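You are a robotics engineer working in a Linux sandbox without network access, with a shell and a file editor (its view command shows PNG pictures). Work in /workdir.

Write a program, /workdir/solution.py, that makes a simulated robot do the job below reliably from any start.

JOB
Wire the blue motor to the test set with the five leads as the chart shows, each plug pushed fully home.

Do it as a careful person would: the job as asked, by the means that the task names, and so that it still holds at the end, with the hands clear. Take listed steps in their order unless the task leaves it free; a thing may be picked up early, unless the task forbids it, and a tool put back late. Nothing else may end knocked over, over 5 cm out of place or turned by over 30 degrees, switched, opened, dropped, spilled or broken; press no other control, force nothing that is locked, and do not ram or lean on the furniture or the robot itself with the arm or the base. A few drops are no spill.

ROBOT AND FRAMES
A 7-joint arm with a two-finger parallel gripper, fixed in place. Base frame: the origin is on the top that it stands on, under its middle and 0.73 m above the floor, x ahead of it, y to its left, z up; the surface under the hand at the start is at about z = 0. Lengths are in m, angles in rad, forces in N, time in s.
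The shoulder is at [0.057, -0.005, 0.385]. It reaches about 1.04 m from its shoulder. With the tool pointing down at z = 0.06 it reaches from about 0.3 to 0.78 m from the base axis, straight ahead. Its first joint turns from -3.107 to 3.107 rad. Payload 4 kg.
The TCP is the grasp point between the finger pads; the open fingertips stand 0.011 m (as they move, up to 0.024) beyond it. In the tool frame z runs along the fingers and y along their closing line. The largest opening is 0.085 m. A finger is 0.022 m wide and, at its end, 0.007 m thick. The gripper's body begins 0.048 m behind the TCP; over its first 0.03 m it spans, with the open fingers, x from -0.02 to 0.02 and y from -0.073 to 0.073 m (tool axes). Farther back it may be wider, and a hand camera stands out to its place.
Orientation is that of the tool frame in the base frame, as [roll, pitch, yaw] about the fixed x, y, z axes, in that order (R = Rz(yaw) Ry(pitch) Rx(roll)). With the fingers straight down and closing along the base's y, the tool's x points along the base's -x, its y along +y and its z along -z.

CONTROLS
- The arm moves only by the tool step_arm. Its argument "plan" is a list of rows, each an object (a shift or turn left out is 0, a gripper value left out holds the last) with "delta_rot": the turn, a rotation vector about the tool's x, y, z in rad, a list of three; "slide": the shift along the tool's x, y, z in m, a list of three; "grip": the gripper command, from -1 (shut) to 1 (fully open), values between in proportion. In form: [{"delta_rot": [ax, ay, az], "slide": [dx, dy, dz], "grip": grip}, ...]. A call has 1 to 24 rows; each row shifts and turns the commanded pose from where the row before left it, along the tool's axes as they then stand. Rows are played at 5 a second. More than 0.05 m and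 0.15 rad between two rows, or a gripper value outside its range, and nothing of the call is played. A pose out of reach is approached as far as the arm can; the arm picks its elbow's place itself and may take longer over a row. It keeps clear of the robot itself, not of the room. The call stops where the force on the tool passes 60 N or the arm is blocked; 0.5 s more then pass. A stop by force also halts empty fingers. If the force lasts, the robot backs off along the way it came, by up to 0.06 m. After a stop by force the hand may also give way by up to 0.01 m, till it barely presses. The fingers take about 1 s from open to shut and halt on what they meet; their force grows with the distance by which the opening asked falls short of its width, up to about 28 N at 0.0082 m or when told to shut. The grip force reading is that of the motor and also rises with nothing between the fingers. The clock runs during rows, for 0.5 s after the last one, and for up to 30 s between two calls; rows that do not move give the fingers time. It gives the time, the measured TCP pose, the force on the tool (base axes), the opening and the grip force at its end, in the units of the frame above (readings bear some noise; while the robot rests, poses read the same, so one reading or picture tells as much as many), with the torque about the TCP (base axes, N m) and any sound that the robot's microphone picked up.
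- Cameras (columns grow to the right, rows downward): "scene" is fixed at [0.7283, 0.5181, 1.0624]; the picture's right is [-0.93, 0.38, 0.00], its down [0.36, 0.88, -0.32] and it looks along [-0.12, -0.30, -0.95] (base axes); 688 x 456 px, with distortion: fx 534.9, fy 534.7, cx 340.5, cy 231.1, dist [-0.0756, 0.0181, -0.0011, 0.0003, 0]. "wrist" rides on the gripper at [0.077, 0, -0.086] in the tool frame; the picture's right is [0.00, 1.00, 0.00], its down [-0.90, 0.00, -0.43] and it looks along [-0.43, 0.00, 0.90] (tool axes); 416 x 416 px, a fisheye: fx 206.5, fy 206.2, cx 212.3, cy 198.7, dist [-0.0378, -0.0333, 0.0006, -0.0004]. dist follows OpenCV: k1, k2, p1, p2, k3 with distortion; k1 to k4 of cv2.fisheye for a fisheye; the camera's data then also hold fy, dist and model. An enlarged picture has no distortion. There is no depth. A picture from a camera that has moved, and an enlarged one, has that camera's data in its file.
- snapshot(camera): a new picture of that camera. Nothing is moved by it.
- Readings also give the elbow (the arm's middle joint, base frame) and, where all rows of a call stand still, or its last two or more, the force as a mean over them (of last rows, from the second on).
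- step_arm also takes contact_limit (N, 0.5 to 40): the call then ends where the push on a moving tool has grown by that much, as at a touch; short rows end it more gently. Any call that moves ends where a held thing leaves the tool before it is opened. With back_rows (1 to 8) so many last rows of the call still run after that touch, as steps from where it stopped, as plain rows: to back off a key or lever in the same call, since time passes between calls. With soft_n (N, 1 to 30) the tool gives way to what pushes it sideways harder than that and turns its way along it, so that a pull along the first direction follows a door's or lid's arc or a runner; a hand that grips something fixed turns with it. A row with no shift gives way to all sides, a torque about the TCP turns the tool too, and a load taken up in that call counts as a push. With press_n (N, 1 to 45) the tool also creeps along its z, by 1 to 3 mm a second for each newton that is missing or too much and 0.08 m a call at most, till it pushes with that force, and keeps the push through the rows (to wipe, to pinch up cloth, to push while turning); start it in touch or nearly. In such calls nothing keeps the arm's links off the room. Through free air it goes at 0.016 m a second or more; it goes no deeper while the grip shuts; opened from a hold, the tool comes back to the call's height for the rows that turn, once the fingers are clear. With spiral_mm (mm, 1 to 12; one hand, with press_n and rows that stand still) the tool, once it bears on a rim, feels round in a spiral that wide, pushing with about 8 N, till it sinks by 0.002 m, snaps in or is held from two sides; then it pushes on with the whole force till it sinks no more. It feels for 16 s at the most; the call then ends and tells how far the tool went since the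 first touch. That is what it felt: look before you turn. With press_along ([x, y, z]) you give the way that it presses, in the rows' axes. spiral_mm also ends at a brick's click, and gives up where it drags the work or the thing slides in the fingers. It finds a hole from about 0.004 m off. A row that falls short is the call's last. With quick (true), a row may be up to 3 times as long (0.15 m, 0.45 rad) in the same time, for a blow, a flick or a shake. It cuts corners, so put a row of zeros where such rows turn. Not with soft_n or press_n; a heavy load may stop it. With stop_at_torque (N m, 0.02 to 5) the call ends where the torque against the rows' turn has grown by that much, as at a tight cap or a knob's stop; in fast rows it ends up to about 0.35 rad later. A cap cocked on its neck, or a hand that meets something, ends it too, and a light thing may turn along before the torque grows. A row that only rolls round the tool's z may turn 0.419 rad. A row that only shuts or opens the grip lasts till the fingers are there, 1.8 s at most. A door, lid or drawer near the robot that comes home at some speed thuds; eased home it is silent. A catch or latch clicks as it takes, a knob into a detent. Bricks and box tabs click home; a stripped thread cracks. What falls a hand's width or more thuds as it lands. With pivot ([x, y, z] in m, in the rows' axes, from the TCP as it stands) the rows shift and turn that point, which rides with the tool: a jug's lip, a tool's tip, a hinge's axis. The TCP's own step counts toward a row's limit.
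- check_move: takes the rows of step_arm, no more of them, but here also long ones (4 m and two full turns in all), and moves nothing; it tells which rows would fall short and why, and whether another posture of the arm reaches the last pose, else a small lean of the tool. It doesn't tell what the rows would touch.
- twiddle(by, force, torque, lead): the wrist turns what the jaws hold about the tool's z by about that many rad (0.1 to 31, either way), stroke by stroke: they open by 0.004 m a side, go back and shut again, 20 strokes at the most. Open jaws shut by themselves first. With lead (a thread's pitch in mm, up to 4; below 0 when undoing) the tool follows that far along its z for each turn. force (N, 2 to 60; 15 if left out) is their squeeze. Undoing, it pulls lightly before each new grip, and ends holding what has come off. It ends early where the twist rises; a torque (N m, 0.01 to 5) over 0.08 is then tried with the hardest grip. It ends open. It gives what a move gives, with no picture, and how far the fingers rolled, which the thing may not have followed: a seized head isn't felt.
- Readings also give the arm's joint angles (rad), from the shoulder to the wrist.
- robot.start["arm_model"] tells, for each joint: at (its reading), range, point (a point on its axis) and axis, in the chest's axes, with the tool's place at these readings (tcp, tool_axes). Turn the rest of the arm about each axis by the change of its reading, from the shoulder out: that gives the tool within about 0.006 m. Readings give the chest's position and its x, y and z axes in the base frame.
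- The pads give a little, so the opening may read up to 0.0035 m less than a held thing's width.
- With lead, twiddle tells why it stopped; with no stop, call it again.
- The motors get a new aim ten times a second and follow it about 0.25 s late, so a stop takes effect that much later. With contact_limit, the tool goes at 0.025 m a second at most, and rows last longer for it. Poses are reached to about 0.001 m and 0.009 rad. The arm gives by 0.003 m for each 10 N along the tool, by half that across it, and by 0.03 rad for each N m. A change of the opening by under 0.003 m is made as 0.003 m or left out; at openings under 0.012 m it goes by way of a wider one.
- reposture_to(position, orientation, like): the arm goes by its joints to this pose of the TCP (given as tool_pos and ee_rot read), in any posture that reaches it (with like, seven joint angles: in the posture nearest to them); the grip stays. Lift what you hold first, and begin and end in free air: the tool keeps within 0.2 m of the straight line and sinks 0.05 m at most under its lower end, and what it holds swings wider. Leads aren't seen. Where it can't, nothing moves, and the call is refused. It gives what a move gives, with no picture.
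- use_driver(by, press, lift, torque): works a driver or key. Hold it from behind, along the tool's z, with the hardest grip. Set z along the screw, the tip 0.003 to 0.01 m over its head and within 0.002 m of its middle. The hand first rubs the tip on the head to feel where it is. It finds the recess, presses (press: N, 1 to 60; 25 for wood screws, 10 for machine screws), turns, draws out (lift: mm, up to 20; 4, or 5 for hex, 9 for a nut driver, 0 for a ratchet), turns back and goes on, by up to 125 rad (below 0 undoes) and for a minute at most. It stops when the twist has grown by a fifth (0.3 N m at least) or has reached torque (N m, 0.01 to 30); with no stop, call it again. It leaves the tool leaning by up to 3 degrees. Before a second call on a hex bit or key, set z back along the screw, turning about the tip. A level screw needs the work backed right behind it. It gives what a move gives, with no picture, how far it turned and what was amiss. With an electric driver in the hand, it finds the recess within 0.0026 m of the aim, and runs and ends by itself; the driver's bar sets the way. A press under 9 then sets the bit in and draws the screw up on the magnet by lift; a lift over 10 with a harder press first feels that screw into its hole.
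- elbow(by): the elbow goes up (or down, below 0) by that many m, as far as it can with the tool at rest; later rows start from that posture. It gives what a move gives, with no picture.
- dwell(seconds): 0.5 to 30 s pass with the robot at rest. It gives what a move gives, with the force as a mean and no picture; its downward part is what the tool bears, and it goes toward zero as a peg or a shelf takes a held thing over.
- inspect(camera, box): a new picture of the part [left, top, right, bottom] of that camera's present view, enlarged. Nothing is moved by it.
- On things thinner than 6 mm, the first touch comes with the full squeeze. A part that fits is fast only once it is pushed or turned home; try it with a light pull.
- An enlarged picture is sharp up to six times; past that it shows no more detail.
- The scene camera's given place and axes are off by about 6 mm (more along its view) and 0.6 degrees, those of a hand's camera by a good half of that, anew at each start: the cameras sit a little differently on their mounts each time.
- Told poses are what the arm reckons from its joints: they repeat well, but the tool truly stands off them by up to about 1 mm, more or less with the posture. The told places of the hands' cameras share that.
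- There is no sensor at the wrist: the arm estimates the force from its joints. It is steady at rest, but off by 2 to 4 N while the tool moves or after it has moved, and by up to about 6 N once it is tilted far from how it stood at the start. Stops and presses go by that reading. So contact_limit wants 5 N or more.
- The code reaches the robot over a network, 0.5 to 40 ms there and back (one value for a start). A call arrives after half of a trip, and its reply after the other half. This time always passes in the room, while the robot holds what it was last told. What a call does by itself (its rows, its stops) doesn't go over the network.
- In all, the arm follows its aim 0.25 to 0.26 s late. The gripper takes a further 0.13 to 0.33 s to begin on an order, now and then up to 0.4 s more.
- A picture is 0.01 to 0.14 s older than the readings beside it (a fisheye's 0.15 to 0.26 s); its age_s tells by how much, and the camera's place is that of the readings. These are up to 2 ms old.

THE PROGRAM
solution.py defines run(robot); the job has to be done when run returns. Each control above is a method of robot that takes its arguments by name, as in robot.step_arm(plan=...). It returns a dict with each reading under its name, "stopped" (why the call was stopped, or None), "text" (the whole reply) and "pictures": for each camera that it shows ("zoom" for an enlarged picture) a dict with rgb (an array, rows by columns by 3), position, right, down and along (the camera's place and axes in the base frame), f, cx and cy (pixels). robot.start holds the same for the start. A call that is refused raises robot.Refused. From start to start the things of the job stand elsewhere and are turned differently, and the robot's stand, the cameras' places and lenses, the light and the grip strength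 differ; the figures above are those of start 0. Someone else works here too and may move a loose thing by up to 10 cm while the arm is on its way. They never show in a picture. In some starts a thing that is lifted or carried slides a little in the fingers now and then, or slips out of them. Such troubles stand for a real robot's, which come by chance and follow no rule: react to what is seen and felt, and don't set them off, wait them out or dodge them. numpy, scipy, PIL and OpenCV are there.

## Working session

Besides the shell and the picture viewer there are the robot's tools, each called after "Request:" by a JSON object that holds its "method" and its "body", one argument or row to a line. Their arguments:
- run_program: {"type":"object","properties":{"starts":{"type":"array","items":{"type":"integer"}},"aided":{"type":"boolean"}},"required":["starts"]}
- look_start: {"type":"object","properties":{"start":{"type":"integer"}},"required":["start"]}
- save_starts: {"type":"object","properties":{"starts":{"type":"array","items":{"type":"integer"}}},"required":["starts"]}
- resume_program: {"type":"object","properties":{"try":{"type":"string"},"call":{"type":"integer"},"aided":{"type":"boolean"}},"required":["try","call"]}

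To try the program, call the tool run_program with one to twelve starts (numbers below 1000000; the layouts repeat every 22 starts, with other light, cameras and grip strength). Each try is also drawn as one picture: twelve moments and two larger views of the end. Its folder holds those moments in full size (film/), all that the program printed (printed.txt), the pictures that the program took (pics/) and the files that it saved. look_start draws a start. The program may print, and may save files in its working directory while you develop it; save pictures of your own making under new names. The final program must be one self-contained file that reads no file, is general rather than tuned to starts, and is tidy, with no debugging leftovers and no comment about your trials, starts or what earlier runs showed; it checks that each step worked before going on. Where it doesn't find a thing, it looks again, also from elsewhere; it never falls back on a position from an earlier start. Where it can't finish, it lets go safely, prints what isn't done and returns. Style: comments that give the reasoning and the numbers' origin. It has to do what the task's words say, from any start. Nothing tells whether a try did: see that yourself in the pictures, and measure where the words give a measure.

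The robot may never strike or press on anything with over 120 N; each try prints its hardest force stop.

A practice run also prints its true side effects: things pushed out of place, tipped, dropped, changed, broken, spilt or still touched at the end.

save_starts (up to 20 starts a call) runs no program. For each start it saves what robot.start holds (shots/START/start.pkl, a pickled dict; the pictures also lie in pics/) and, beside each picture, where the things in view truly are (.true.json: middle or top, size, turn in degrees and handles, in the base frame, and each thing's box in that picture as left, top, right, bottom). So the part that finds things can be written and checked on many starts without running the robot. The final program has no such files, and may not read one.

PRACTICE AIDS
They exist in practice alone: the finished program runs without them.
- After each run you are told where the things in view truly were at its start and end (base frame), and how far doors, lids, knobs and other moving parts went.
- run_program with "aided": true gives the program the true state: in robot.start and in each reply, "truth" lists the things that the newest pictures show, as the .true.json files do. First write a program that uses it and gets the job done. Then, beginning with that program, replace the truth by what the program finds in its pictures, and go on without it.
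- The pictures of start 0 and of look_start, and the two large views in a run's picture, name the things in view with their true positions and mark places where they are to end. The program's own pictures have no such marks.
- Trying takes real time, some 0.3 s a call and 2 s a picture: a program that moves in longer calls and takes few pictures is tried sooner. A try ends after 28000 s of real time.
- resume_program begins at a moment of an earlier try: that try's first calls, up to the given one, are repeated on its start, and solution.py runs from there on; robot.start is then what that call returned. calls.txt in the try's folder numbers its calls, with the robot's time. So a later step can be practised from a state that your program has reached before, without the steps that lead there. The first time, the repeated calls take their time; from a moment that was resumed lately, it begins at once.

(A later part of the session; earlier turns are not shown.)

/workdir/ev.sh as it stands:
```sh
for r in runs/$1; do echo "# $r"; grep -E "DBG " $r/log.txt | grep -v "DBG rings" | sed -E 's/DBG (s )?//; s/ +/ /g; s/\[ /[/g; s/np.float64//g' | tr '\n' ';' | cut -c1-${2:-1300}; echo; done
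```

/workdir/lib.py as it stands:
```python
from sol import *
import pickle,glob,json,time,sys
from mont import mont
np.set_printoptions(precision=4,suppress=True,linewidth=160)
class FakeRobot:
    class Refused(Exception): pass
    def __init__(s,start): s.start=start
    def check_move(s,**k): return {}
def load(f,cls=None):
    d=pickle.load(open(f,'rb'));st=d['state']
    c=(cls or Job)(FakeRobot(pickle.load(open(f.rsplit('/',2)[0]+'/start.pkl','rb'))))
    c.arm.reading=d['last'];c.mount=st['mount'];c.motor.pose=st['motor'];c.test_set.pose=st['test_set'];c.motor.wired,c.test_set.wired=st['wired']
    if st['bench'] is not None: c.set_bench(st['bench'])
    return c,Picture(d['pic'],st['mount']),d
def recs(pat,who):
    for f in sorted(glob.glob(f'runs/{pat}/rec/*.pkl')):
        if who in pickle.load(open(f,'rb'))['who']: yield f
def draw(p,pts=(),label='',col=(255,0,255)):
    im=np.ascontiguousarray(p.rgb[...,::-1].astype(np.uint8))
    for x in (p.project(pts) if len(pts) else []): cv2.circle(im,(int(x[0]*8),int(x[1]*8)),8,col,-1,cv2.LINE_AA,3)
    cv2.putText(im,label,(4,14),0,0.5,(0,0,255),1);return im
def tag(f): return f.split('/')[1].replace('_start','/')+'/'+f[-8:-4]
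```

```bash
cd /workdir && cat src/d_job.py
```

```text
# ---------------------------------------------------------------- the workplace

CRUISE_Z = 0.25         # the lowest point of the hand passes over seated cables at this height
CAMERA_TILT = rad(25.5)  # the camera looks this far off the tool's z, toward the fingers


def aloft(pose):
    return shifted(pose, UP * max(0.0, CRUISE_Z - apply(pose, hand_points(0.02))[:, 2].min()))


def view_pose(target, distance, side, tilt, aim):
    """The tool pose that shows the target `aim` above the picture's middle, clear of the fingers."""
    rotation = hand_rotation(side, tilt)
    ray = np.array([np.sin(aim - CAMERA_TILT), 0, np.cos(aim - CAMERA_TILT)])
    return frame(target - rotation @ (CAMERA_AT + distance * ray), rotation)


class Cell:
    """What is known of the workplace, and the ways to look at it."""

    def __init__(self, robot):
        self.robot, self.arm = robot, Arm(robot)
        self.motor, self.test_set = new_motor(), new_test_set()
        self.devices = (self.motor, self.test_set)
        self.mount = np.eye(4)
        self.lens = robot.start["pictures"]["wrist"]
        self.bench = None       # frame on the front edge, level with the test set: x along it, y outward
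        self.backdrop = []
        self.overview, self.loose = None, []

    def obstacles(self):
        boxes = STAND + self.backdrop
        for device in self.devices:
            if device.pose is not None:
                boxes = boxes + device.boxes() + device.plug_boxes()
        return boxes

    def set_bench(self, edge):
        """Lay the bench frame on that edge, and keep the arm off the chart and the wall."""
        self.bench = edge
        # The chart (0.42 m wide, 0.265 m high) stands behind the test set's right half, 0.40 m or more
        # from the edge, and leans back by 33 degrees.
        chart = Box(self.bench @ frame((0, -0.40, 0), turn([rad(33), 0, 0])), (-0.24, -0.1, 0), (0.38, 0, 0.32))
        # The bench is 0.70 m deep.  The elbow is 0.02 m thicker than the links, and strays by 0.04 m.
        self.arm.wall = Box(self.bench, (-2, -2, -1), (2, -0.64, 2))
        self.backdrop = [chart, self.arm.wall]

    def on_bench(self, points):
        """Points in the bench frame."""
        return apply(inverse(self.bench), points)

    def snapshot(self):
        return Picture(self.robot.snapshot(camera="wrist")["pictures"]["wrist"], self.mount)

    def enlarge(self, points):
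        """An enlarged picture of the part of the wrist camera's view that holds the points."""
        # The camera's told place rides with the tool, so the lens's first picture tells the box.
        lens = Picture(self.lens, self.mount)
        lens.pose = self.arm.pose @ frame(CAMERA_AT, turn([0, -CAMERA_TILT, 0]) @ turn(UP * np.pi / 2)) @ self.mount
        # Beyond 125 px from the middle an undistorted picture spends its pixels on the rim.
        pixels = np.clip(lens.project(points), lens.centre - 125, lens.centre + 125)
        middle = (pixels.min(0) + pixels.max(0)) / 2
        half = max(np.ptp(pixels, axis=0).max() / 2, 35)       # six times is the sharpest
        middle = np.clip(middle, lens.centre - 125 + half, lens.centre + 125 - half)
        box = np.round(np.r_[middle - half, middle + half]).astype(int).tolist()
        return Picture(self.robot.inspect(camera="wrist", box=box)["pictures"]["zoom"], self.mount)

    def rise(self):
        above = aloft(self.arm.pose)
        if apart(self.arm.pose, above)[0] > 0.005:
            self.arm.attempt([above])

    def go_to(self, poses):
        """Take the hand to the first of the poses that it can get to from above."""
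        self.rise()
        boxes = self.obstacles() + [BENCH]
        for pose in poses:
            way = [aloft(pose), pose]
            if hand_clearance(boxes, in_steps(way[0], way), self.arm.gap).min() < 0.012:
                continue
            if self.arm.travel(way, boxes):
                self.arm.move([pose])
                self.arm.rest()
                return True
        return False

    def look_down(self, target, distance, side, aim=rad(15)):
        """Put the camera over the target, with its side as near to `side` as the arm allows."""
        return self.go_to(view_pose(target, distance, side + rad(swing), CAMERA_TILT - aim + rad(lean), aim)
                          for lean in (0, 20, -20) for swing in (0, 45, -45, 90, -90, 180))

    def spot(self, device, picture, centre, reach):
        """Take the device's rough pose from a wide picture, if it shows there."""
        score, pose = match_panel(picture, device, centre, reach, rad(np.arange(-180, 180, 6)))
        # A panel in full view correlates by 0.6 to 0.8, other things by 0.45 at most.
        if score > 0.5:
            device.pose = match_panel(picture, device, pose[:3, 3], 0.02,
                                      bearing(pose[:3, 0]) + rad(np.arange(-6, 6.1, 1.5)))[1]
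        return score > 0.5

    def first_views(self):
        """The pictures of the start, then new ones toward the left, away from the wall."""
        yield from (Picture(self.robot.start["pictures"][camera], np.eye(4)) for camera in ("scene", "wrist"))
        for toward, radius in ((15, 0.5), (40, 0.45), (15, 0.35), (25, 0.65)):
            self.look_down(apply(flat_frame(0, 0, 0.1, rad(toward)), (radius, 0, 0)), 0.37, rad(toward))
            yield self.snapshot()

    def find_devices(self):
        """Rough poses of the bench's edge and of both devices."""
        for count, picture in enumerate(self.first_views()):
            found = [device for device in self.devices
                     if device.pose is not None or self.spot(device, picture, np.array([0.45, 0.1, 0.1]), 0.4)]
            if len(found) == 2 or found and count:
                break
        else:
            raise Trouble("neither the motor nor the test set is to be seen")
        # They stand in a row along the bench, 0.28 m apart and some 0.3 m from its edge.
        row = flat_frame(*found[-1].pose[:2, 3], 0.0, bearing(sum(device.pose[:3, 0] for device in found)))
        row = row @ frame((0.28 * (found[-1] is self.motor), 0, 0))
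        if len(found) == 2:
            row = flat_frame(*row[:3, 3], bearing(self.test_set.pose[:3, 3] - self.motor.pose[:3, 3] + 0.4 * row[:3, 0]))
        self.take_edge(Picture(self.robot.start["pictures"]["scene"], np.eye(4)), row @ frame((0, 0.3, 0)))
        for device in self.devices:
            if device.pose is None:
                device.pose = row @ frame((-0.28 * (device is self.motor), 0, device.height))
            self.locate(device)

    def locate(self, device):
        """Look from above for a device within 0.15 m of where it is thought to be."""
        for u, v, side in ((0, 0, 0), (0, 0.05, -90), (0.08, 0.05, 45), (-0.08, 0.05, -45)):
            if (self.look_down(apply(device.pose, (u, v, 0)), 0.3, bearing(self.bench[:3, 0]) + rad(side))
                    and self.spot(device, self.snapshot(), device.pose[:3, 3], 0.15)):
                return
        raise Trouble(f"the {device.name} is not to be seen")

    def take_edge(self, picture, guess):
        contrast, edge = find_edge(picture, guess)
        edge = edge if contrast > 0.3 else guess      # the true edge has 0.45 or more
        self.set_bench(edge @ frame((apply(inverse(edge), guess[:3, 3])[0], 0, 0)))

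    def read_rings(self, device, reach, names):
        """An enlarged picture of those sockets, and the rings found in it."""
        around = np.vstack([plane_grid(device.socket(name), *[0.01 + reach] * 3).reshape(-1, 3) for name in names])
        picture = self.enlarge(around)
        return picture, find_rings(picture, device, names, reach)

    def face(self, device, side, tilt):
        """Point the camera at a device's sockets from that side of it, with the hand at that tilt (degrees)."""
        middle = apply(device.pose, (*np.mean(list(device.sockets.values()), axis=0), 0))
        side = bearing(device.pose[:3, 0]) + rad(side)
        return self.go_to(view_pose(middle, 0.21, side + rad(swing), rad(tilt), rad(10)) for swing in (0, 30, -30))

    def sight(self, device, side, tilt):
        """Fit a device to its free rings.  Returns the picture, the device and the rings; None if they don't show."""
        free = device.free_sockets()
        if not self.face(device, side, tilt):
            return None
        picture, rings = self.read_rings(device, 0.012, free)
        if len(rings) < max(1, len(free) - 1):
            return None
        pose, misfit = fit_panel(picture, device, rings, np.array([0.01, 0.01, 0.001, 0.005, 0.005, 0.1]))
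        if misfit > 0.0004:
            return None
        device.pose = pose
        return picture, device, rings

    def survey(self):
        """Find both devices, measure the camera's mount on their rings, and then the bench's edge."""
        self.find_devices()
        # Views from several sides and slants tell a shifted camera from a shifted device.
        views = [(self.test_set, 0, 20), (self.test_set, -90, -25), (self.test_set, -90, 20),
                 (self.motor, -90, -25), (self.motor, 0, 20), (self.motor, 90, 20), (self.motor, -90, 40)]
        sightings = list(filter(None, itertools.starmap(self.sight, views)))
        if any(sum(seen is device for _, seen, _ in sightings) < 2 for device in self.devices):
            raise Trouble("too few good views of the sockets")
        self.mount, poses = calibrate(sightings)
        for device, pose in poses.items():
            device.pose = pose
        # The scene camera puts the edge up to 0.025 m off, and plugs lie as near to it as that.
        if self.look_down(apply(self.bench, (-0.15, -0.1, 0)), 0.45, bearing(self.bench[:3, 1]), aim=0.0):
            self.take_edge(self.snapshot(), self.bench)

    def find_again(self, device):
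        """Bring the pose of a device up to date; it keeps the old one if nothing better is seen."""
        device.may_have_moved, known = False, device.pose
        with contextlib.suppress(Trouble):
            self.locate(device)
        distance, angle = apart(known, device.pose)
        if distance < 0.006 and angle < rad(4):     # within the error of a wide picture
            device.pose = known
        return self.sight(device, -90, -25) or self.sight(device, -90, 20)

    def check_sockets(self, device):
        """Strike off the sockets that have lost their plug."""
        if device.wired and (self.face(device, -90, -25) or self.face(device, -90, -10)):
            for name, rays in self.read_rings(device, 0.003, list(device.wired))[1].items():
                if len(rays) >= 44:     # of 48; seen aslant, a plug hides a quarter of its ring
                    del device.wired[name]

    def bench_view(self, picture, centre, radius):
        return BenchView(picture, centre, radius, self.bench, self.obstacles() + finger_boxes(self.arm.pose, self.arm.gap))

    def lookouts(self, device):
        """Places (u, v, camera side) in the bench frame to look down on, the device's own end first."""
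        motor = self.on_bench(self.motor.pose[:3, 3])[0]
        ends = [(motor - 0.13, -0.13, np.pi), (0.14, -0.13, 0.0)]
        own, other = ends if device is self.motor else ends[::-1]
        return [own, (motor / 2, -0.17, -np.pi / 2), (own[0], -0.27, own[2]), other, (motor / 2, -0.05, own[2])]

    def overlook(self, u, v, side):
        """Look down on that part of the bench, and note the loose plugs there."""
        centre = apply(self.bench, (u, v, 0))
        if not self.look_down(centre, 0.38, bearing(self.bench[:3, 0]) + side):
            return []
        self.overview = self.bench_view(self.snapshot(), centre, 0.36)
        self.loose = self.overview.plugs()
        return self.loose

    def close_view(self, plug):
        around = plane_grid(frame(plug.middle), 0.045, 0.045, 0.045).reshape(-1, 3)
        return self.bench_view(self.enlarge(around), plug.middle, 0.06)

    def look_closer(self, plug):
        """The plug as an enlarged picture shows it, or None if there is none after all."""
        view = self.close_view(plug)
        seen = view.plug_near(plug.colour, plug.middle)
        if seen.likeness < 0.35 or not view.sees(seen.middle):
            return None
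        pose = view.pin_first(plug.colour, fit_outline(view.picture, seen.pose, is_rough=True))
        return Plug(plug.colour, fit_outline(view.picture, pose), seen.likeness, view)

    def look_along(self, plug):
        """The pieces of a plug's cable, from an enlarged picture in which the fingers hide none of it."""
        middle = apply(plug.pose, (0, 0, -0.13))
        if not self.look_down(middle, 0.36, bearing(-self.bench[:3, 1])):
            return []
        picture = self.enlarge(plane_grid(frame(middle), 0.13, 0.13, 0.13).reshape(-1, 3))
        return list(self.bench_view(picture, middle, 0.13).cable(plug))

    def find_plug(self, colour, device):
        for u, v, side in self.lookouts(device):
            centre = apply(self.bench, (u, v, 0))
            plugs = [plug for plug in self.overlook(u, v, side) if plug.colour == colour]
            # Sure ones first, and of a lead's two plugs the nearer.
            for plug in sorted(plugs, key=lambda plug: np.linalg.norm(plug.middle - centre) + (plug.likeness < 0.55)):
                camera = self.overview.picture
                if np.abs(camera.project(plug.middle) - camera.centre).max() > 100:
                    self.look_down(plug.middle, 0.38, bearing(self.bench[:3, 0]) + side)
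                seen = self.look_closer(plug)
                if seen:
                    self.loose = [other for other in self.loose if other is not plug]
                    return seen
        raise OutOfReach(f"no loose {colour} plug is to be seen")
```

```bash
cd /workdir && sed -n 250,388p src/e_job.py
```

```text
        trials = np.array(list(itertools.product(shifts, shifts, rad([0, 15, -15, 30, -30]))))
        fronts = apply(flat_frame(*plug.pose[:3, 3], way_out), trials * (1, 1, 0))
        pins = np.c_[np.cos(way_out + trials[:, 2]), np.sin(way_out + trials[:, 2]), np.zeros(len(trials))]
        # The pads need 0.02 m to each side of the body, the pin and the tail half as much.
        along, need = np.array([(0.012, 0.01), (-0.008, 0.017), (-0.02, 0.021), (-0.032, 0.019), (-0.05, 0.008)]).T
        points = fronts[:, None] + along[:, None] * pins[:, None]
        spare = (self.overview.bare_radius(points, plug.colour) - need).min(1)
        inland = -self.on_bench(points)[..., 1].max(1)
        # Sideways is best: forward drags the cable, and back lays it in loops.  But a plug that is
        # turned springs back unless the bend behind it is drawn out.  Every grip reaches from 0.33 to 0.76 m.
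        ahead = trials[:, 0] - 0.08 * np.clip(abs(wrap(plug.yaw - way_out)) - rad(25), 0, 1)
        radius = np.linalg.norm(fronts, axis=1)
        merit = (np.minimum(spare, 0.012) - 0.08 * np.hypot(1.2 * ahead, trials[:, 1]) - 0.008 * np.abs(trials[:, 2])
                 + 0.15 * np.minimum(inland, 0.09) - 0.05 * np.abs(radius - np.clip(radius, 0.33, 0.76)))
        # A lead that is loose at both ends may slide off the bench if its slack bulges over the edge.
        is_fast = any(plug.colour in each.wired.values() for each in self.devices)
        slack = 0.2 if is_fast else -self.on_bench(plug.middle)[1] - 0.02
        allowed = ((spare > -0.003) & (inland > 0.045) & (trials[:, 0] > -slack) & ~self.is_overhung(fronts)
                   & self.tether_allows(plug.colour, points[:, -1], CABLE_LENGTH)
                   & (np.hypot(*trials[:, :2].T) + 0.05 * np.abs(trials[:, 2]) > 0.015))
        grip, judged = FINE_GRIPS[0], []
        for i in np.flatnonzero(allowed)[np.argsort(-merit[allowed])]:
            spot = lying_plug(*fronts[i, :2], way_out + trials[i, 2])
            if (all(np.linalg.norm(fronts[i] - other) > 0.035 for other in judged)
                    and hand_clearance(self.obstacles(), [grip.pose(spot)], grip.gap).min() > 0.015):
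                judged.append(fronts[i])
                if any(self.arm.best_merit(way, self.obstacles() + [BENCH]) > 0.25
                       for way, _, _ in self.routes(grip, spot, device, socket)):
                    yield spot

    @staticmethod
    def body_holds(plug):
        """Ways to take a plug: each is a grip, what it takes, and how far that lies behind the plug's front."""
        turned = [Plug(plug.colour, after(plug.pose, np.eye(6)[3] * yaw), plug.likeness, plug.view) for yaw in (ASKEW, -ASKEW)]
        return [(grip, plug, 0.0) for grip in BODY_GRIPS] + [(grip, piece, 0.0) for grip in ASKEW_GRIPS for piece in turned]

    def holds(self, plug):
        """Ways to take a lead in order to move its plug, the surest first."""
        @functools.lru_cache(maxsize=None)
        def risk(hold):
            grip, piece, back = hold
            tight = max(0.0, 1 - self.descent(grip, piece.pose)[1] / ROOM)
            return (max(0.0, 0.001 - self.neighbours_clear(grip, piece.pose)) / 0.001 + 3 * grip.is_crossed(piece)
                    + (1 + 2.5 * grip.tilt if grip.floor else 3 * (not grip.lands_free(piece)))
                    + 4 * self.has_missed(grip.pose(piece.pose)) + (5 * back + (back / 0.13) ** 2) * (1 + grip.tilt)
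                    + 1.5 * (grip in ASKEW_GRIPS) + (1 + 2 * tight if tight else 0)
                    + 3 * grip.tilt * self.is_overhung(plug.middle))

        def feasible(hold):
            return self.is_feasible(*hold[:2], least=0.0005)

        holds = sorted(self.body_holds(plug), key=risk)
        yield from filter(feasible, [hold for hold in holds if risk(hold) < 2])
        holds = [hold for hold in holds if risk(hold) >= 2]
        holds += [(grip, piece, back) for back, piece in self.look_along(plug)[1::2] for grip in CABLE_GRIPS
                  if not self.is_overhung(piece.pose[:3, 3])]
        yield from filter(feasible, sorted(holds, key=risk))

    def moves(self, plug, spots):
        """Pairs of a hold and a spot.  As a last resort the plug is only shifted, which takes less reach."""
        holds, again = itertools.tee(self.holds(plug))
        yield from ((hold, spot) for hold in holds for spot in spots)
        yield from ((hold, lying_plug(*spot[:2, 3], hold[1].yaw)) for hold in again for spot in spots)

    def way_aside(self, grip, piece, back, spot):
        """The way on which a hold brings its plug to the spot, or None."""
        start, end = grip.pose(piece.pose), grip.pose(spot @ frame((piece.pose[2, 3] - spot[2, 3], 0, -back)))
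        if back:
            # Hanging by its cable the plug touches down pin first, and is laid as the hand goes back.
            over = shifted(end, UP * (back + PIN) + spot[:3, 2] * (back + PIN))
            way = [shifted(start, UP * 0.02), raised_to(blend(start, over, 0.5), over[2, 3] + 0.015),
                   shifted(over, UP * 0.01), shifted(end, UP * 0.015), end]
            ways = [way] if self.tether_allows(piece.colour, over[:3, 3], CABLE_LENGTH + 0.06 - back) else []
        else:
            # The last bit goes pin first, which lays the cable straight behind the plug.
            before = shifted(end, UP * 0.025 - spot[:3, 2] * 0.02)
            ways = [[shifted(start, UP * 0.025), before, shifted(end, UP * 0.01), end],
                    [aloft(start), aloft(before), before, shifted(end, UP * 0.01), end]]
        least = min(ROOM, self.descent(grip, piece.pose)[1] - 0.001)
        return next((way for way in ways
                     if hand_clearance(self.obstacles(), in_steps(way[0], way, step=0.02), grip.gap).min() > least), None)

    @staticmethod
    def pivot(grip, spot):
        """Poses from a grip on the plug at the spot to the first fine grip, with the pads just off the bench."""
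        stages = np.linspace(*[(each.back, each.gap, each.tilt, each.roll) for each in (grip, FINE_GRIPS[0])], 4)
        return [shifted(Grip(*stage).pose(spot), UP * 0.002) for stage in stages[1:]]

    def regrip(self, grip, spot):
        """Change to a fine grip.  The pads stay round the plug, or its cable would swing it back."""
        fine, before = FINE_GRIPS[0], None
        for _ in range(5):
            self.arm.open_to(0.017)
            self.arm.move(self.pivot(grip, spot))
            meant = self.shut_on(spot, fine)
            slip = (inverse(meant) @ self.held_pose(meant)[0])[2, 3]
            self.debug("slip", round(slip * 1000, 1))
            if -0.0028 < slip < 0.0035:
                return meant
            # A bent cable walks the plug by about the same way each time that the pads open.
            found = spot @ frame(UP * slip)
            walk = 0.0 if before is None else (inverse(before) @ found)[2, 3]
            grip, spot, before = fine, found @ frame(UP * 0.8 * walk), found
        raise Trouble("the cable keeps drawing the plug out of the pads")

    def take_aside(self, plug, device, socket):
        """Move a plug to a bare spot.  Returns as take() does; None if the plug had to be let go there."""
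        spots = list(itertools.islice(self.bare_spots(plug, device, socket), 4))
        for (grip, piece, back), spot in self.moves(plug, spots):
            down, way = self.descent(grip, piece.pose)[0], self.way_aside(grip, piece, back, spot)
            if not way:
                continue
            route = None if piece is not plug or grip.flip else self.approach(
                down + way + self.pivot(grip, spot), list(self.routes(FINE_GRIPS[0], spot, device, socket))[:3])
            if route or self.arm.travel(down + way, self.obstacles() + [BENCH]):
                self.debug("rough", vars(grip), self.on_bench([plug.pose[:3, 3], piece.pose[:3, 3], spot[:3, 3]])[:, :2].round(2).tolist())
                self.pick_up(self.look_again(plug, grip) if piece is plug else piece.pose, grip)
                self.carry(way[:-1])
                self.lower(way[-1])
                if route:
                    self.trail = [way[-1]]
                    return self.regrip(grip, spot), *route[1:]
                self.let_go()
                return None
        raise OutOfReach(f"there is no way to get at the {plug.colour} plug")

    def rakes(self, plug):
        """Ways on which the shut fingers come down behind a plug and draw it into the open."""
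        def openness(points):
            # Inside a radius of 0.33 m the arm has to fold too tightly for most grips.
            return clearance(boxes, points) + 0.5 * np.minimum(np.linalg.norm(points, axis=-1), 0.33)

        boxes = self.obstacles()
        towards = bearing(self.bench[:3, 1]) + rad(np.arange(0, 360, 20))
        outs = np.c_[np.cos(towards), np.sin(towards), np.zeros(len(towards))]
        corners = np.array([(x, y, TIP_Z) for x in (-PAD_HALF, PAD_HALF) for y in (-PAD_THICK, PAD_THICK)])
        # The hand shows its narrow side to what is in the way.  It draws the plug's middle
        # away from that, or else its front a longer way along it.
        for back, stroke, sides in ((0.02, 0.035, (180, 0)), (0.006, 0.065, (90, -90, 60, -60))):
```

```bash
cd /workdir && cat t5.py rp.py shots.py; ls runs | tail -5; ./ev.sh '046_*' | tr ';' '\n' | cut -c1-200 | head -80
```

```text
from rp import *
import sol
for run in ('046_start13','046_start57','046_start79'):
    c,plug=exact(run,120,'black',0,sol.Job)
    B=c.obstacles()+[BENCH];print(run,plug.pose[:3,3].round(4),np.degrees(plug.yaw).round())
    for grip,way,outs in itertools.islice(c.arcs(plug),6):
        print(np.round(list(vars(grip).values()),3),np.degrees(apart(way[0],way[-1])[1]).round(),round(c.arm.best_merit(c.descent(grip,plug.pose)[0]+way,B),2),way[-1][:3,3].round(2))
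    print([(round(g.back*1000),round(np.degrees(g.tilt)),round(np.degrees(g.roll)),int(g.flip),g.floor,int(g.lands_free(plug)),int(g.is_crossed(plug))) for g in BODY_GRIPS if c.is_feasible(g,plug,.002)])
# replay find_plug from records: rp(run, call number of the ===== line)
from lib import *
def rp(run,n,colour,cls=None):
    fs=[f for f in sorted(glob.glob(f'runs/{run}/rec/*.pkl')) if int(f[-8:-4])>n]
    ov=None
    for f in fs:
        who=pickle.load(open(f,'rb'))['who']
        if 'overlook' in who: ov=f
        elif 'find_plug/look_closer' in who:
            c,p,d=load(ov,cls);eye=p.pose[:3,3]
            ray=p.pose[:3,:3]@[0,-np.sin(rad(15)),np.cos(rad(15))];centre=eye-ray*eye[2]/ray[2]
            c.overview=c.bench_view(p,centre,.36);c.loose=c.overview.plugs()
            c2,p2,_=load(f,cls);c.arm.reading=c2.arm.reading;c.enlarge=lambda pts:p2
            mid=p2.pose[:3,3]-p2.pose[:3,2]*p2.pose[2,3]/p2.pose[2,2]
            plug=min((x for x in c.loose if x.colour==colour),key=lambda x:np.linalg.norm(x.middle-mid),default=None)
            if plug is None: print('none',run,n);return
            c.loose.remove(plug);seen=c.look_closer(plug)
            if seen: return c,seen
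def top(c,plug,marks=()):
    mid=c.on_bench(plug.middle);g=plane_grid(c.bench@frame((mid[0],-.16,.004)),.22,.18,.001)[::-1]
    im=np.ascontiguousarray(c.overview.picture.sample(g)[...,::-1].astype(np.uint8))
    px=lambda p:(int((c.on_bench(p)[0]-mid[0]+.22)*1000),int((.02-c.on_bench(p)[1])*1000))
    for m in [plug.pose]+list(marks): cv2.arrowedLine(im,px(apply(m,(0,0,-.04))),px(apply(m,(0,0,.016))),(255,0,255) if m is plug.pose else (255,255,0),1)
    return im
def exact(run,n,colour,dev,cls=None):
    """find_plug itself, on the recorded pictures after call n"""
    fs=iter([f for f in sorted(glob.glob(f'runs/{run}/rec/*.pkl')) if int(f[-8:-4])>n and 'find_plug' in pickle.load(open(f,'rb'))['who']][:12])
    import itertools as it
    f0=next(fs);c=load(f0,cls)[0];fs=it.chain([f0],fs)
    def pic(*a):
        c2,p,d=load(next(fs),cls);c.arm.reading=c2.arm.reading;return p
    c.snapshot=c.enlarge=pic;c.look_down=lambda *a,**k:True
    plug=c.find_plug(colour,c.devices[dev]);del c.look_down
    return c,plug
from lib import *
ims=[]
for run in sys.argv[1:]:
    run=run.replace('/','_start')
    for f in sorted(glob.glob(f'runs/{run}/rec/*.pkl')):
        d=pickle.load(open(f,'rb'))
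        if d['pic']['rgb'].shape[1]>600: ims.append(draw(load(f)[1],label=run[-2:]+' '+f[-8:-4]))
mont(ims,'v/m.png',5,260)
045_start57
045_start79
046_start13
046_start57
046_start79
# runs/046_start13
prop {'black': (0.005), 'blue': (0.121), 'red': (0.159), 'green': (0.204), 'yellow': (0.232)}
peel [0.008, 0.018, 0.349, 0.0, 0.0, 0.0] 103.0
peeled [248 25 17] [-4 1 -3] 0.0128
peeled [233 70 18] [-4 -2 -1] 0.0128
peeled [203 104 18] [-3 -4 -2] 0.0128
peeled [161 127 19] [-1 -3 -2] 0.0131
peeled [117 134 21] [5 -5 -2] 0.0128
peeled [76 123 19] [12 1 -4] 0.0131
TROUBLE the black plug can't be swung to the front
===== height [0.6068 0.142 0.0729]
===== END 0 t 271.4 real 176


# runs/046_start57
prop {'black': (0.004), 'red': (0.178), 'green': (0.204), 'blue': (0.123), 'yellow': (0.277)}
peel [0.008, 0.018, 0.349, 0.0, 0.0, 0.0] 103.0
peeled [250 25 17] [-3 -2 0] 0.0127
peeled [233 69 19] [-2 -3 0] 0.0127
peeled [203 104 19] [-1 -4 -2] 0.0127
peeled [161 126 19] [1 -2 1] 0.0127
peeled [116 133 20] [2 -2 0] 0.0132
peeled [76 121 20] [9 0 -2] 0.0132
TROUBLE the black plug can't be swung to the front
===== height [0.607 0.1405 0.073 ]
===== END 0 t 273.4 real 173


# runs/046_start79
prop {'black': (0.005), 'blue': (0.12), 'green': (0.201), 'red': (0.156), 'yellow': (0.225)}
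peel [0.008, 0.018, 0.349, 0.0, 0.0, 0.0] 103.0
peeled [251 26 16] [-4 -1 -1] 0.0128
peeled [234 68 19] [-3 -4 -2] 0.0128
peeled [203 104 19] [-1 -4 0] 0.0128
peeled [161 126 19] [0 -6 -2] 0.0128
peeled [115 132 20] [4 -3 0] 0.0128
peeled [87 119 25] [23 4 -5] 0.0132
peel [0.008, 0.018, 0.611, 0.0, 1.0, 0.004] 45.0
peeled [-360 176 18] [8 -5 0] 0.0128
peeled [-321 229 18] [9 -8 0] 0.0128
peeled [-273 274 18] [4 -3 1] 0.0128
peeled [-215 312 19] [2 -5 0] 0.0128
peeled [-149 334 18] [1 -3 0] 0.0128
peeled [-80 341 19] [0 -4 -1] 0.0128
back 0.03 [0.336 0.334 0.018] -0.085
sling [0.046, 0.015, 0.838, 0.0, 1.0, 0.0] [0.42 0.35 0.56] [0.17 0.31 0.02]
slung 0.218 [0 -1 -2] 0.0024 
slung 0.257 [3 -2 -11] 0.0024 
slung 0.3 [4 -6 -15] 0.0024 
slung 0.339 [10 -9 -27] 0.0024 
slung 0.388 [12 -8 -26] 0.0024 
slung 0.43 [8 -6 -24] 0.0024 
slung 0.463 [13 -7 -38] 0.0024 
TROUBLE the black lead is caught under the test set
===== height [0.5746 0.1701 0.0722]
===== END 0 t 436.1 real 391
```

```bash
cd /workdir && python shots.py 046/79 && ls shots/13 shots/13/pics runs/046_start79
```

```text
runs/046_start79:
calls.txt
film
film.png
log.txt
pics
printed.txt
rec
solution.py
start.pkl

shots/13:
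pics
start.pkl

shots/13/pics:
000_scene.json
000_scene.png
000_scene.true.json
000_wrist.json
000_wrist.png
000_wrist.true.json
```

View /workdir/v/m.png

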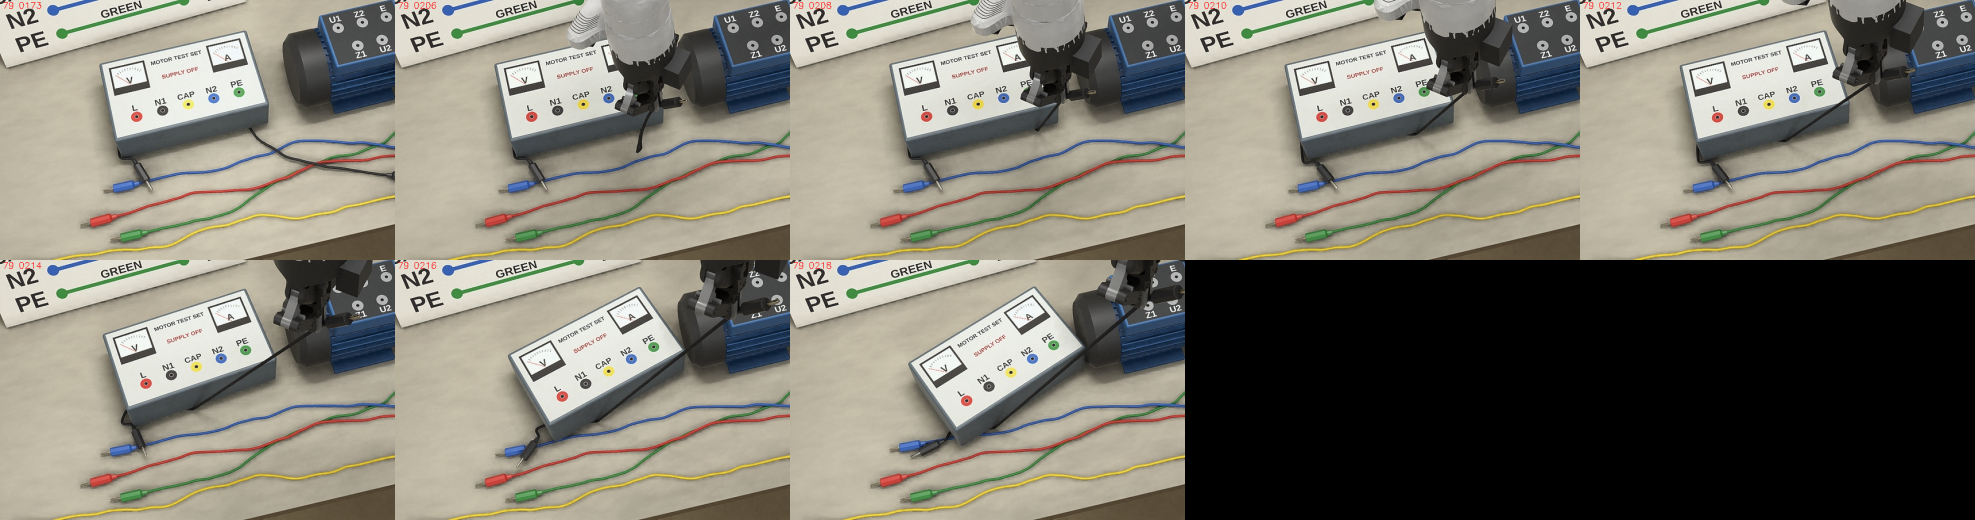

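```bash
cd /workdir && cat res.py; echo ------; cat trap_peel.py | head -60; echo ------; cat trap_sling.py | head -70
```

```text
from exp import *
import trap
def go(rb):
    c=resumed(rb,'035_start57',155);arm=c.arm;S=c.test_set
    T=flat_frame(*S.pose[:2,3],0,bearing(S.pose[:3,0]));P=apply(T,(-.065,.07,0))
    grip=Grip(.015,.018,0,0,True);p0=lying_plug(0,0,0);held=inverse(grip.pose(p0))@p0
    def d(az,el): return T[:3,:3]@np.array([np.cos(rad(az))*np.cos(rad(el)),np.sin(rad(az))*np.cos(rad(el)),np.sin(rad(el))])
    def at(pt,az,el):
        p=lying_plug(0,0,bearing(d(az,0)))@frame(rotation=turn([0,rad(el),0]));p[:3,3]=pt+p[:3,2]*.015
        return p@inverse(held)
    L=np.linalg.norm(apply(arm.pose@held,(0,0,-.015))-P);out('DBG L',L)
    best=[]
    for azh in range(10,91,20):
      for pitch in(0,10,20):
        way=[at(P+d(45,35)*(L-.02),(30+azh)/2,pitch/2),at(P+d(40,65)*(L-.01),azh,pitch),at(P+d(40,65)*(L+.2),azh,pitch)]
        m=arm.model.follow(arm.joints,in_steps(arm.pose,way),c.obstacles()+[BENCH])[1][0]
        best.append((round(m,2),azh,pitch,way))
    best.sort(key=lambda b:-(b[0]-b[2]/100-abs(b[1]-40)/200));out('DBG',[b[:3] for b in best[:6]])
    arm.attempt(best[0][3][:2],step=.015,angle=.08)
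    for F in(12,16,20,24,28,30,30,32,32,32,32):
        ok=arm.play([{}]*24,press_n=F,press_along=(arm.pose[:3,:3].T@d(40,65)).tolist())
        g=apply(arm.pose@held,(0,0,-.015))
        out('DBG pull',F,ok,(apply(inverse(T),g)*1000).round().astype(int),'r',round(np.linalg.norm(g-P),3),(T[:3,:3].T@arm.force).round().astype(int),round(arm.gap*1000,1),arm.sounds,arm.reading['stopped'],arm.joints.round(1))
        trap.shot(c,S)
        if arm.gap<.005 or g[2]>.56: break
    arm.attempt([shifted(arm.pose,-UP*.06)],step=.005);trap.shot(c,S)
------
from sol import *
from rec import out
def shot(c,dev,half=.22):
    p=Picture(c.robot.start['pictures']['scene'],np.eye(4))
    px=p.project(apply(dev.pose,[(x,y,z) for x in(-half+.03,half+.03) for y in(-.1,.16) for z in(-dev.height,0)]))
    lo=np.maximum(px.min(0),0);hi=np.minimum(px.max(0),(687,455))
    c.robot.inspect(camera='scene',box=np.r_[lo,hi].astype(int).tolist())
PLANS={13:[(80,0,10),(50,0,14),(50,45,18),(50,70,22),(50,70,25),(50,70,28),(50,70,28),(50,70,28)],
       35:[(80,0,10),(50,0,14),(30,10,16),(30,10,20),(30,45,22),(30,45,25),(30,65,26),(30,65,28)],
       57:[(80,0,10),(50,0,14),(30,10,16),(30,10,20),(30,10,23),(30,45,24),(30,65,26),(30,65,28)],
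       79:[(80,0,10),(50,0,14),(50,0,18),(90,45,20),(90,70,24),(90,70,26),(90,70,28),(90,70,28)]}
def go(c,n):
    c.survey();arm=c.arm;S=c.test_set
    T=flat_frame(*S.pose[:2,3],0,bearing(S.pose[:3,0]))
    P=apply(T,(-.12,.07,.0));R0=.243
    for _ in range(3):
      plug=c.find_plug('black',c.motor)
      g=Grip(.015,.018,0)
      if g.lands_free(plug) and c.descent(g,plug.pose)[1]>.003: break
      spots=list(itertools.islice((s for s in c.bare_spots(plug,c.motor,'U2') if np.linalg.norm(s[:3,3]-P)<.245 and c.descent(g,s)[1]>.01),3));out('DBG spots',[apply(inverse(T),s[:3,3]).round(2).tolist() for s in spots])
      for (grip,piece,back),spot in c.moves(plug,spots):
        down,way=c.descent(grip,piece.pose)[0],c.way_aside(grip,piece,back,spot)
        if way and arm.travel(down+way,c.obstacles()+[BENCH]):
            out('DBG rough',np.round(list(vars(grip).values()),3),back)
            c.pick_up(c.look_again(plug,grip) if piece is plug else piece.pose,grip);c.carry(way[:-1]);c.lower(way[-1]);c.let_go();break
    def d(az,el): return T[:3,:3]@np.array([np.cos(rad(az))*np.cos(rad(el)),np.sin(rad(az))*np.cos(rad(el)),np.sin(rad(el))])
    def at(held,az,el,r,part,z=.011):
        p=lying_plug(0,0,bearing(d(az,0)));p=p@frame(rotation=turn([0,rad(el*part),0]))
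        p[:3,3]=P+d(az,el)*r+UP*z+p[:3,2]*.015
        return p@inverse(held)
    plan=PLANS[n];found=None
    for part in (1,.8,.6):
      for grip in [Grip(.015,.018,rad(t),0,f) for t,f in((0,True),(0,False))]:
        if c.descent(grip,plug.pose)[1]<.002: continue
        down=c.descent(grip,plug.pose)[0];held=inverse(down[-1])@plug.pose
        way=[shifted(down[-1],UP*.02)]+[at(held,a,0,R0-.03,part,z) for a,z in zip(np.linspace(145,plan[0][0],4),(.03,.03,.025,.011))]
        rest=[at(held,a,e,R0+.015*i,part) for i,(a,e,_) in enumerate(plan)]
        if arm.travel(down+way+rest,c.obstacles()+[BENCH],.1): found=grip;break
      if found: break
    out('DBG grip',found and vars(found),part)
    if not found: return
    c.pick_up(c.look_again(plug,grip),grip);out('DBG force',arm.reading['gripper_force'])
    arm.move(way,step=.02,angle=.1);before=None
    for az,el,F in plan:
        if before and before!=(az,el):
            r=np.linalg.norm(apply(arm.pose@held,(0,0,-.015))-P)
            arm.attempt([shifted(arm.pose,-d(*before)*.015+UP*.01)],step=.01)
            arm.attempt([at(held,(az+before[0])/2,(el+before[1])/2,r-.03,part,.03),at(held,az,el,r-.035,part,.03),at(held,az,el,r-.03,part,.016)],step=.01,angle=.08,contact_limit=12)
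        before=(az,el)
        ok=arm.play([{}]*24,press_n=F,press_along=(arm.pose[:3,:3].T@d(az,el)).tolist())
        g=apply(arm.pose@held,(0,0,-.015))
        out('DBG pull',az,el,F,ok,(apply(inverse(T),g)*1000).round().astype(int),'r',round(np.linalg.norm(g-P),3),(T[:3,:3].T@arm.force).round().astype(int),round(arm.gap*1000,1),arm.sounds)
        shot(c,S)
        if arm.gap<.005 or not ok: break
    arm.attempt([shifted(arm.pose,-d(*before)*.04)],step=.005)
    arm.open_to(.03);c.rise();c.look_down(S.pose[:3,3]+c.bench[:3,1]*.1,.35,bearing(c.bench[:3,1]));c.snapshot();shot(c,S)
------
from sol import *
from rec import out
from trap_peel import shot
def plans(c,plug):
    S=c.test_set;T=flat_frame(*S.pose[:2,3],0,bearing(S.pose[:3,0]));P=apply(T,(-.12,.07,0));R0=np.linalg.norm(plug.middle-P)
    def d(az,el): return T[:3,:3]@np.array([np.cos(rad(az))*np.cos(rad(el)),np.sin(rad(az))*np.cos(rad(el)),np.sin(rad(el))])
    az0=np.degrees(plug.yaw-bearing(T[:3,0]))%360
    for grip in [Grip(b,.018,rad(t),rad(r),True,fl) for fl in(0,.0045) for t in(48,35) for b in(.015,.021,.009) for r in(0,12,-12)]:
        down,room=c.descent(grip,plug.pose)
        if room<.002 or not(grip.floor or grip.lands_free(plug)) or c.has_missed(down[-1]) or c.arm.best_merit(down,c.obstacles()+[BENCH])<=0: continue
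        held=inverse(down[-1])@plug.pose
        def at(pt,az,el):
            p=lying_plug(0,0,bearing(d(az,0)))@frame(rotation=turn([0,rad(el),0]));p[:3,3]=pt+p[:3,2]*.015
            return p@inverse(held)
        for yaw,pitch,(azh,elh) in itertools.product((0,-15,10),(0,25),((45,75),(75,80),(15,80),(45,90))):
            low=[shifted(down[-1],UP*.02)]+[at(P+d(a,0)*(R0-.03)+UP*.03,az0-yaw*k/3,pitch*k/3) for k,a in enumerate(np.linspace(150,80,4))]
            peel=[at(P+d(a,0)*(R0+r)+UP*z,az0-yaw,pitch) for a,r,z in((80,-.02,.012),(80,.025,.012),(55,-.01,.025),(50,.05,.015),(35,.02,.03),(35,.09,.04))]
            Q=P+d(0,0)*.06
            up=[at(Q+d(45,35)*(R0-.03),(az0-yaw+azh)/2,45),at(Q+d(45,70)*R0,azh,elh),at(Q+d(45,70)*.42,azh,elh),at(Q+d(75,76)*.63,azh,elh)]
            yield grip,down,low,peel,up,held,(T,P,Q,d),(yaw,pitch,azh)
def choose(c,plug,test):
    for least in(.3,.05):
        for p in plans(c,plug):
            way=sum(p[1:5],[])
            if hand_clearance(c.obstacles(),in_steps(way[3],way[3:]),.013).min()>.002 and test(way,c.obstacles()+[BENCH],least): return p
def haul(c):
    arm=c.arm;S=c.test_set;plug=c.find_plug('black',c.motor)
    p=choose(c,plug,arm.travel)
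    if not p: out('DBG none');return
    grip,down,low,peel,up,held,(T,P,Q,d),info=p
    out('DBG grip',np.round(list(vars(grip).values()),3),info)
    c.pick_up(c.look_again(plug,grip),grip);out('DBG force',arm.reading['gripper_force']);c.trail+=low
    def log(*a):
        g=apply(arm.pose@held,(0,0,-.015));out('DBG s',c.robot.n,*a,(apply(inverse(T),g)*1000).round().astype(int),round(np.linalg.norm(g-Q),3),(T[:3,:3].T@arm.force).round().astype(int),round(arm.gap*1000,1),arm.sounds,(arm.reading['stopped'] or '')[18:44]);return np.linalg.norm(g-Q)
    arm.move(low,step=.02,angle=.1)
    for k,p in enumerate(peel):
        arm.attempt([p],step=.005,contact_limit=11)
        if k%2: log('peel')
    shot(c,S)
    arm.attempt(up[:2],step=.01,angle=.06);log('up')
    r=0
    for F in(16,20,24,27,29,30,30,30,31,31,31,32,32,32):
        goal=up[2 if r<.38 else 3];way=goal[:3,3]-arm.pose[:3,3]
        arm.play([{}]*24,press_n=F,press_along=(arm.pose[:3,:3].T@way/np.linalg.norm(way)).tolist())
        r=log(F)
        if F>20: shot(c,S)
        if arm.gap<.005 or r>.6: break
    if arm.gap>.005: arm.attempt(up[1::-1]+peel[-2:-1],step=.015)
    arm.open_to(.03);c.trail=[];c.rise();c.look_down(S.pose[:3,3]+c.bench[:3,1]*.1,.35,bearing(c.bench[:3,1]));c.snapshot();shot(c,S)
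def go(c,n):
    c.survey()
    for _ in range(4):
        if not c.trouble_in(haul,c): break
```

```bash
cd /workdir && for r in runs/03[3-9]_* runs/04[0-5]_*; do echo "## $r $(wc -l < $r/calls.txt)"; grep -v '^$' $r/printed.txt | grep -v "rings\|=====" | tail -4 | cut -c1-130; done | head -150
```

```text
## runs/033_start13 89
## runs/033_start35 91
## runs/033_start57 89
## runs/033_start79 88
## runs/034_start13 99
              ~~~~~~~~~~~~^^^^^^^^^^^
  File "/workdir/sol.py", line 1396, in look_again
    raise Trouble(f"the {plug.colour} plug is not where it was")
sol.Trouble: the black plug is not where it was
## runs/034_start35 177
## runs/034_start57 175
## runs/034_start79 99
              ~~~~~~~~~~~~^^^^^^^^^^^
  File "/workdir/sol.py", line 1396, in look_again
    raise Trouble(f"the {plug.colour} plug is not where it was")
sol.Trouble: the black plug is not where it was
## runs/035_start13 117
    held = self.shut_on(piece, grip)
  File "/workdir/sol.py", line 1407, in shut_on
    raise Trouble("the fingers landed on something")
sol.Trouble: the fingers landed on something
## runs/035_start35 116
    held = self.shut_on(piece, grip)
  File "/workdir/sol.py", line 1407, in shut_on
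    raise Trouble("the fingers landed on something")
sol.Trouble: the fingers landed on something
## runs/035_start57 174
## runs/035_start79 169
## runs/036_start57 177
## runs/037_start57 167
## runs/038_start13 138
## runs/038_start35 177
## runs/038_start57 141
## runs/038_start79 150
## runs/039_start13 136
## runs/039_start57 135
## runs/039_start79 138
## runs/040_start13 88
## runs/040_start57 88
## runs/040_start79 87
## runs/041_start13 126
## runs/041_start57 124
## runs/041_start79 124
## runs/042_start13 168
## runs/042_start57 169
## runs/042_start79 167
## runs/043_start13 170
## runs/043_start57 156
## runs/043_start79 170
## runs/044_start13 289
## runs/044_start57 279
## runs/044_start79 267
## runs/045_start13 262
## runs/045_start57 260
## runs/045_start79 259
```

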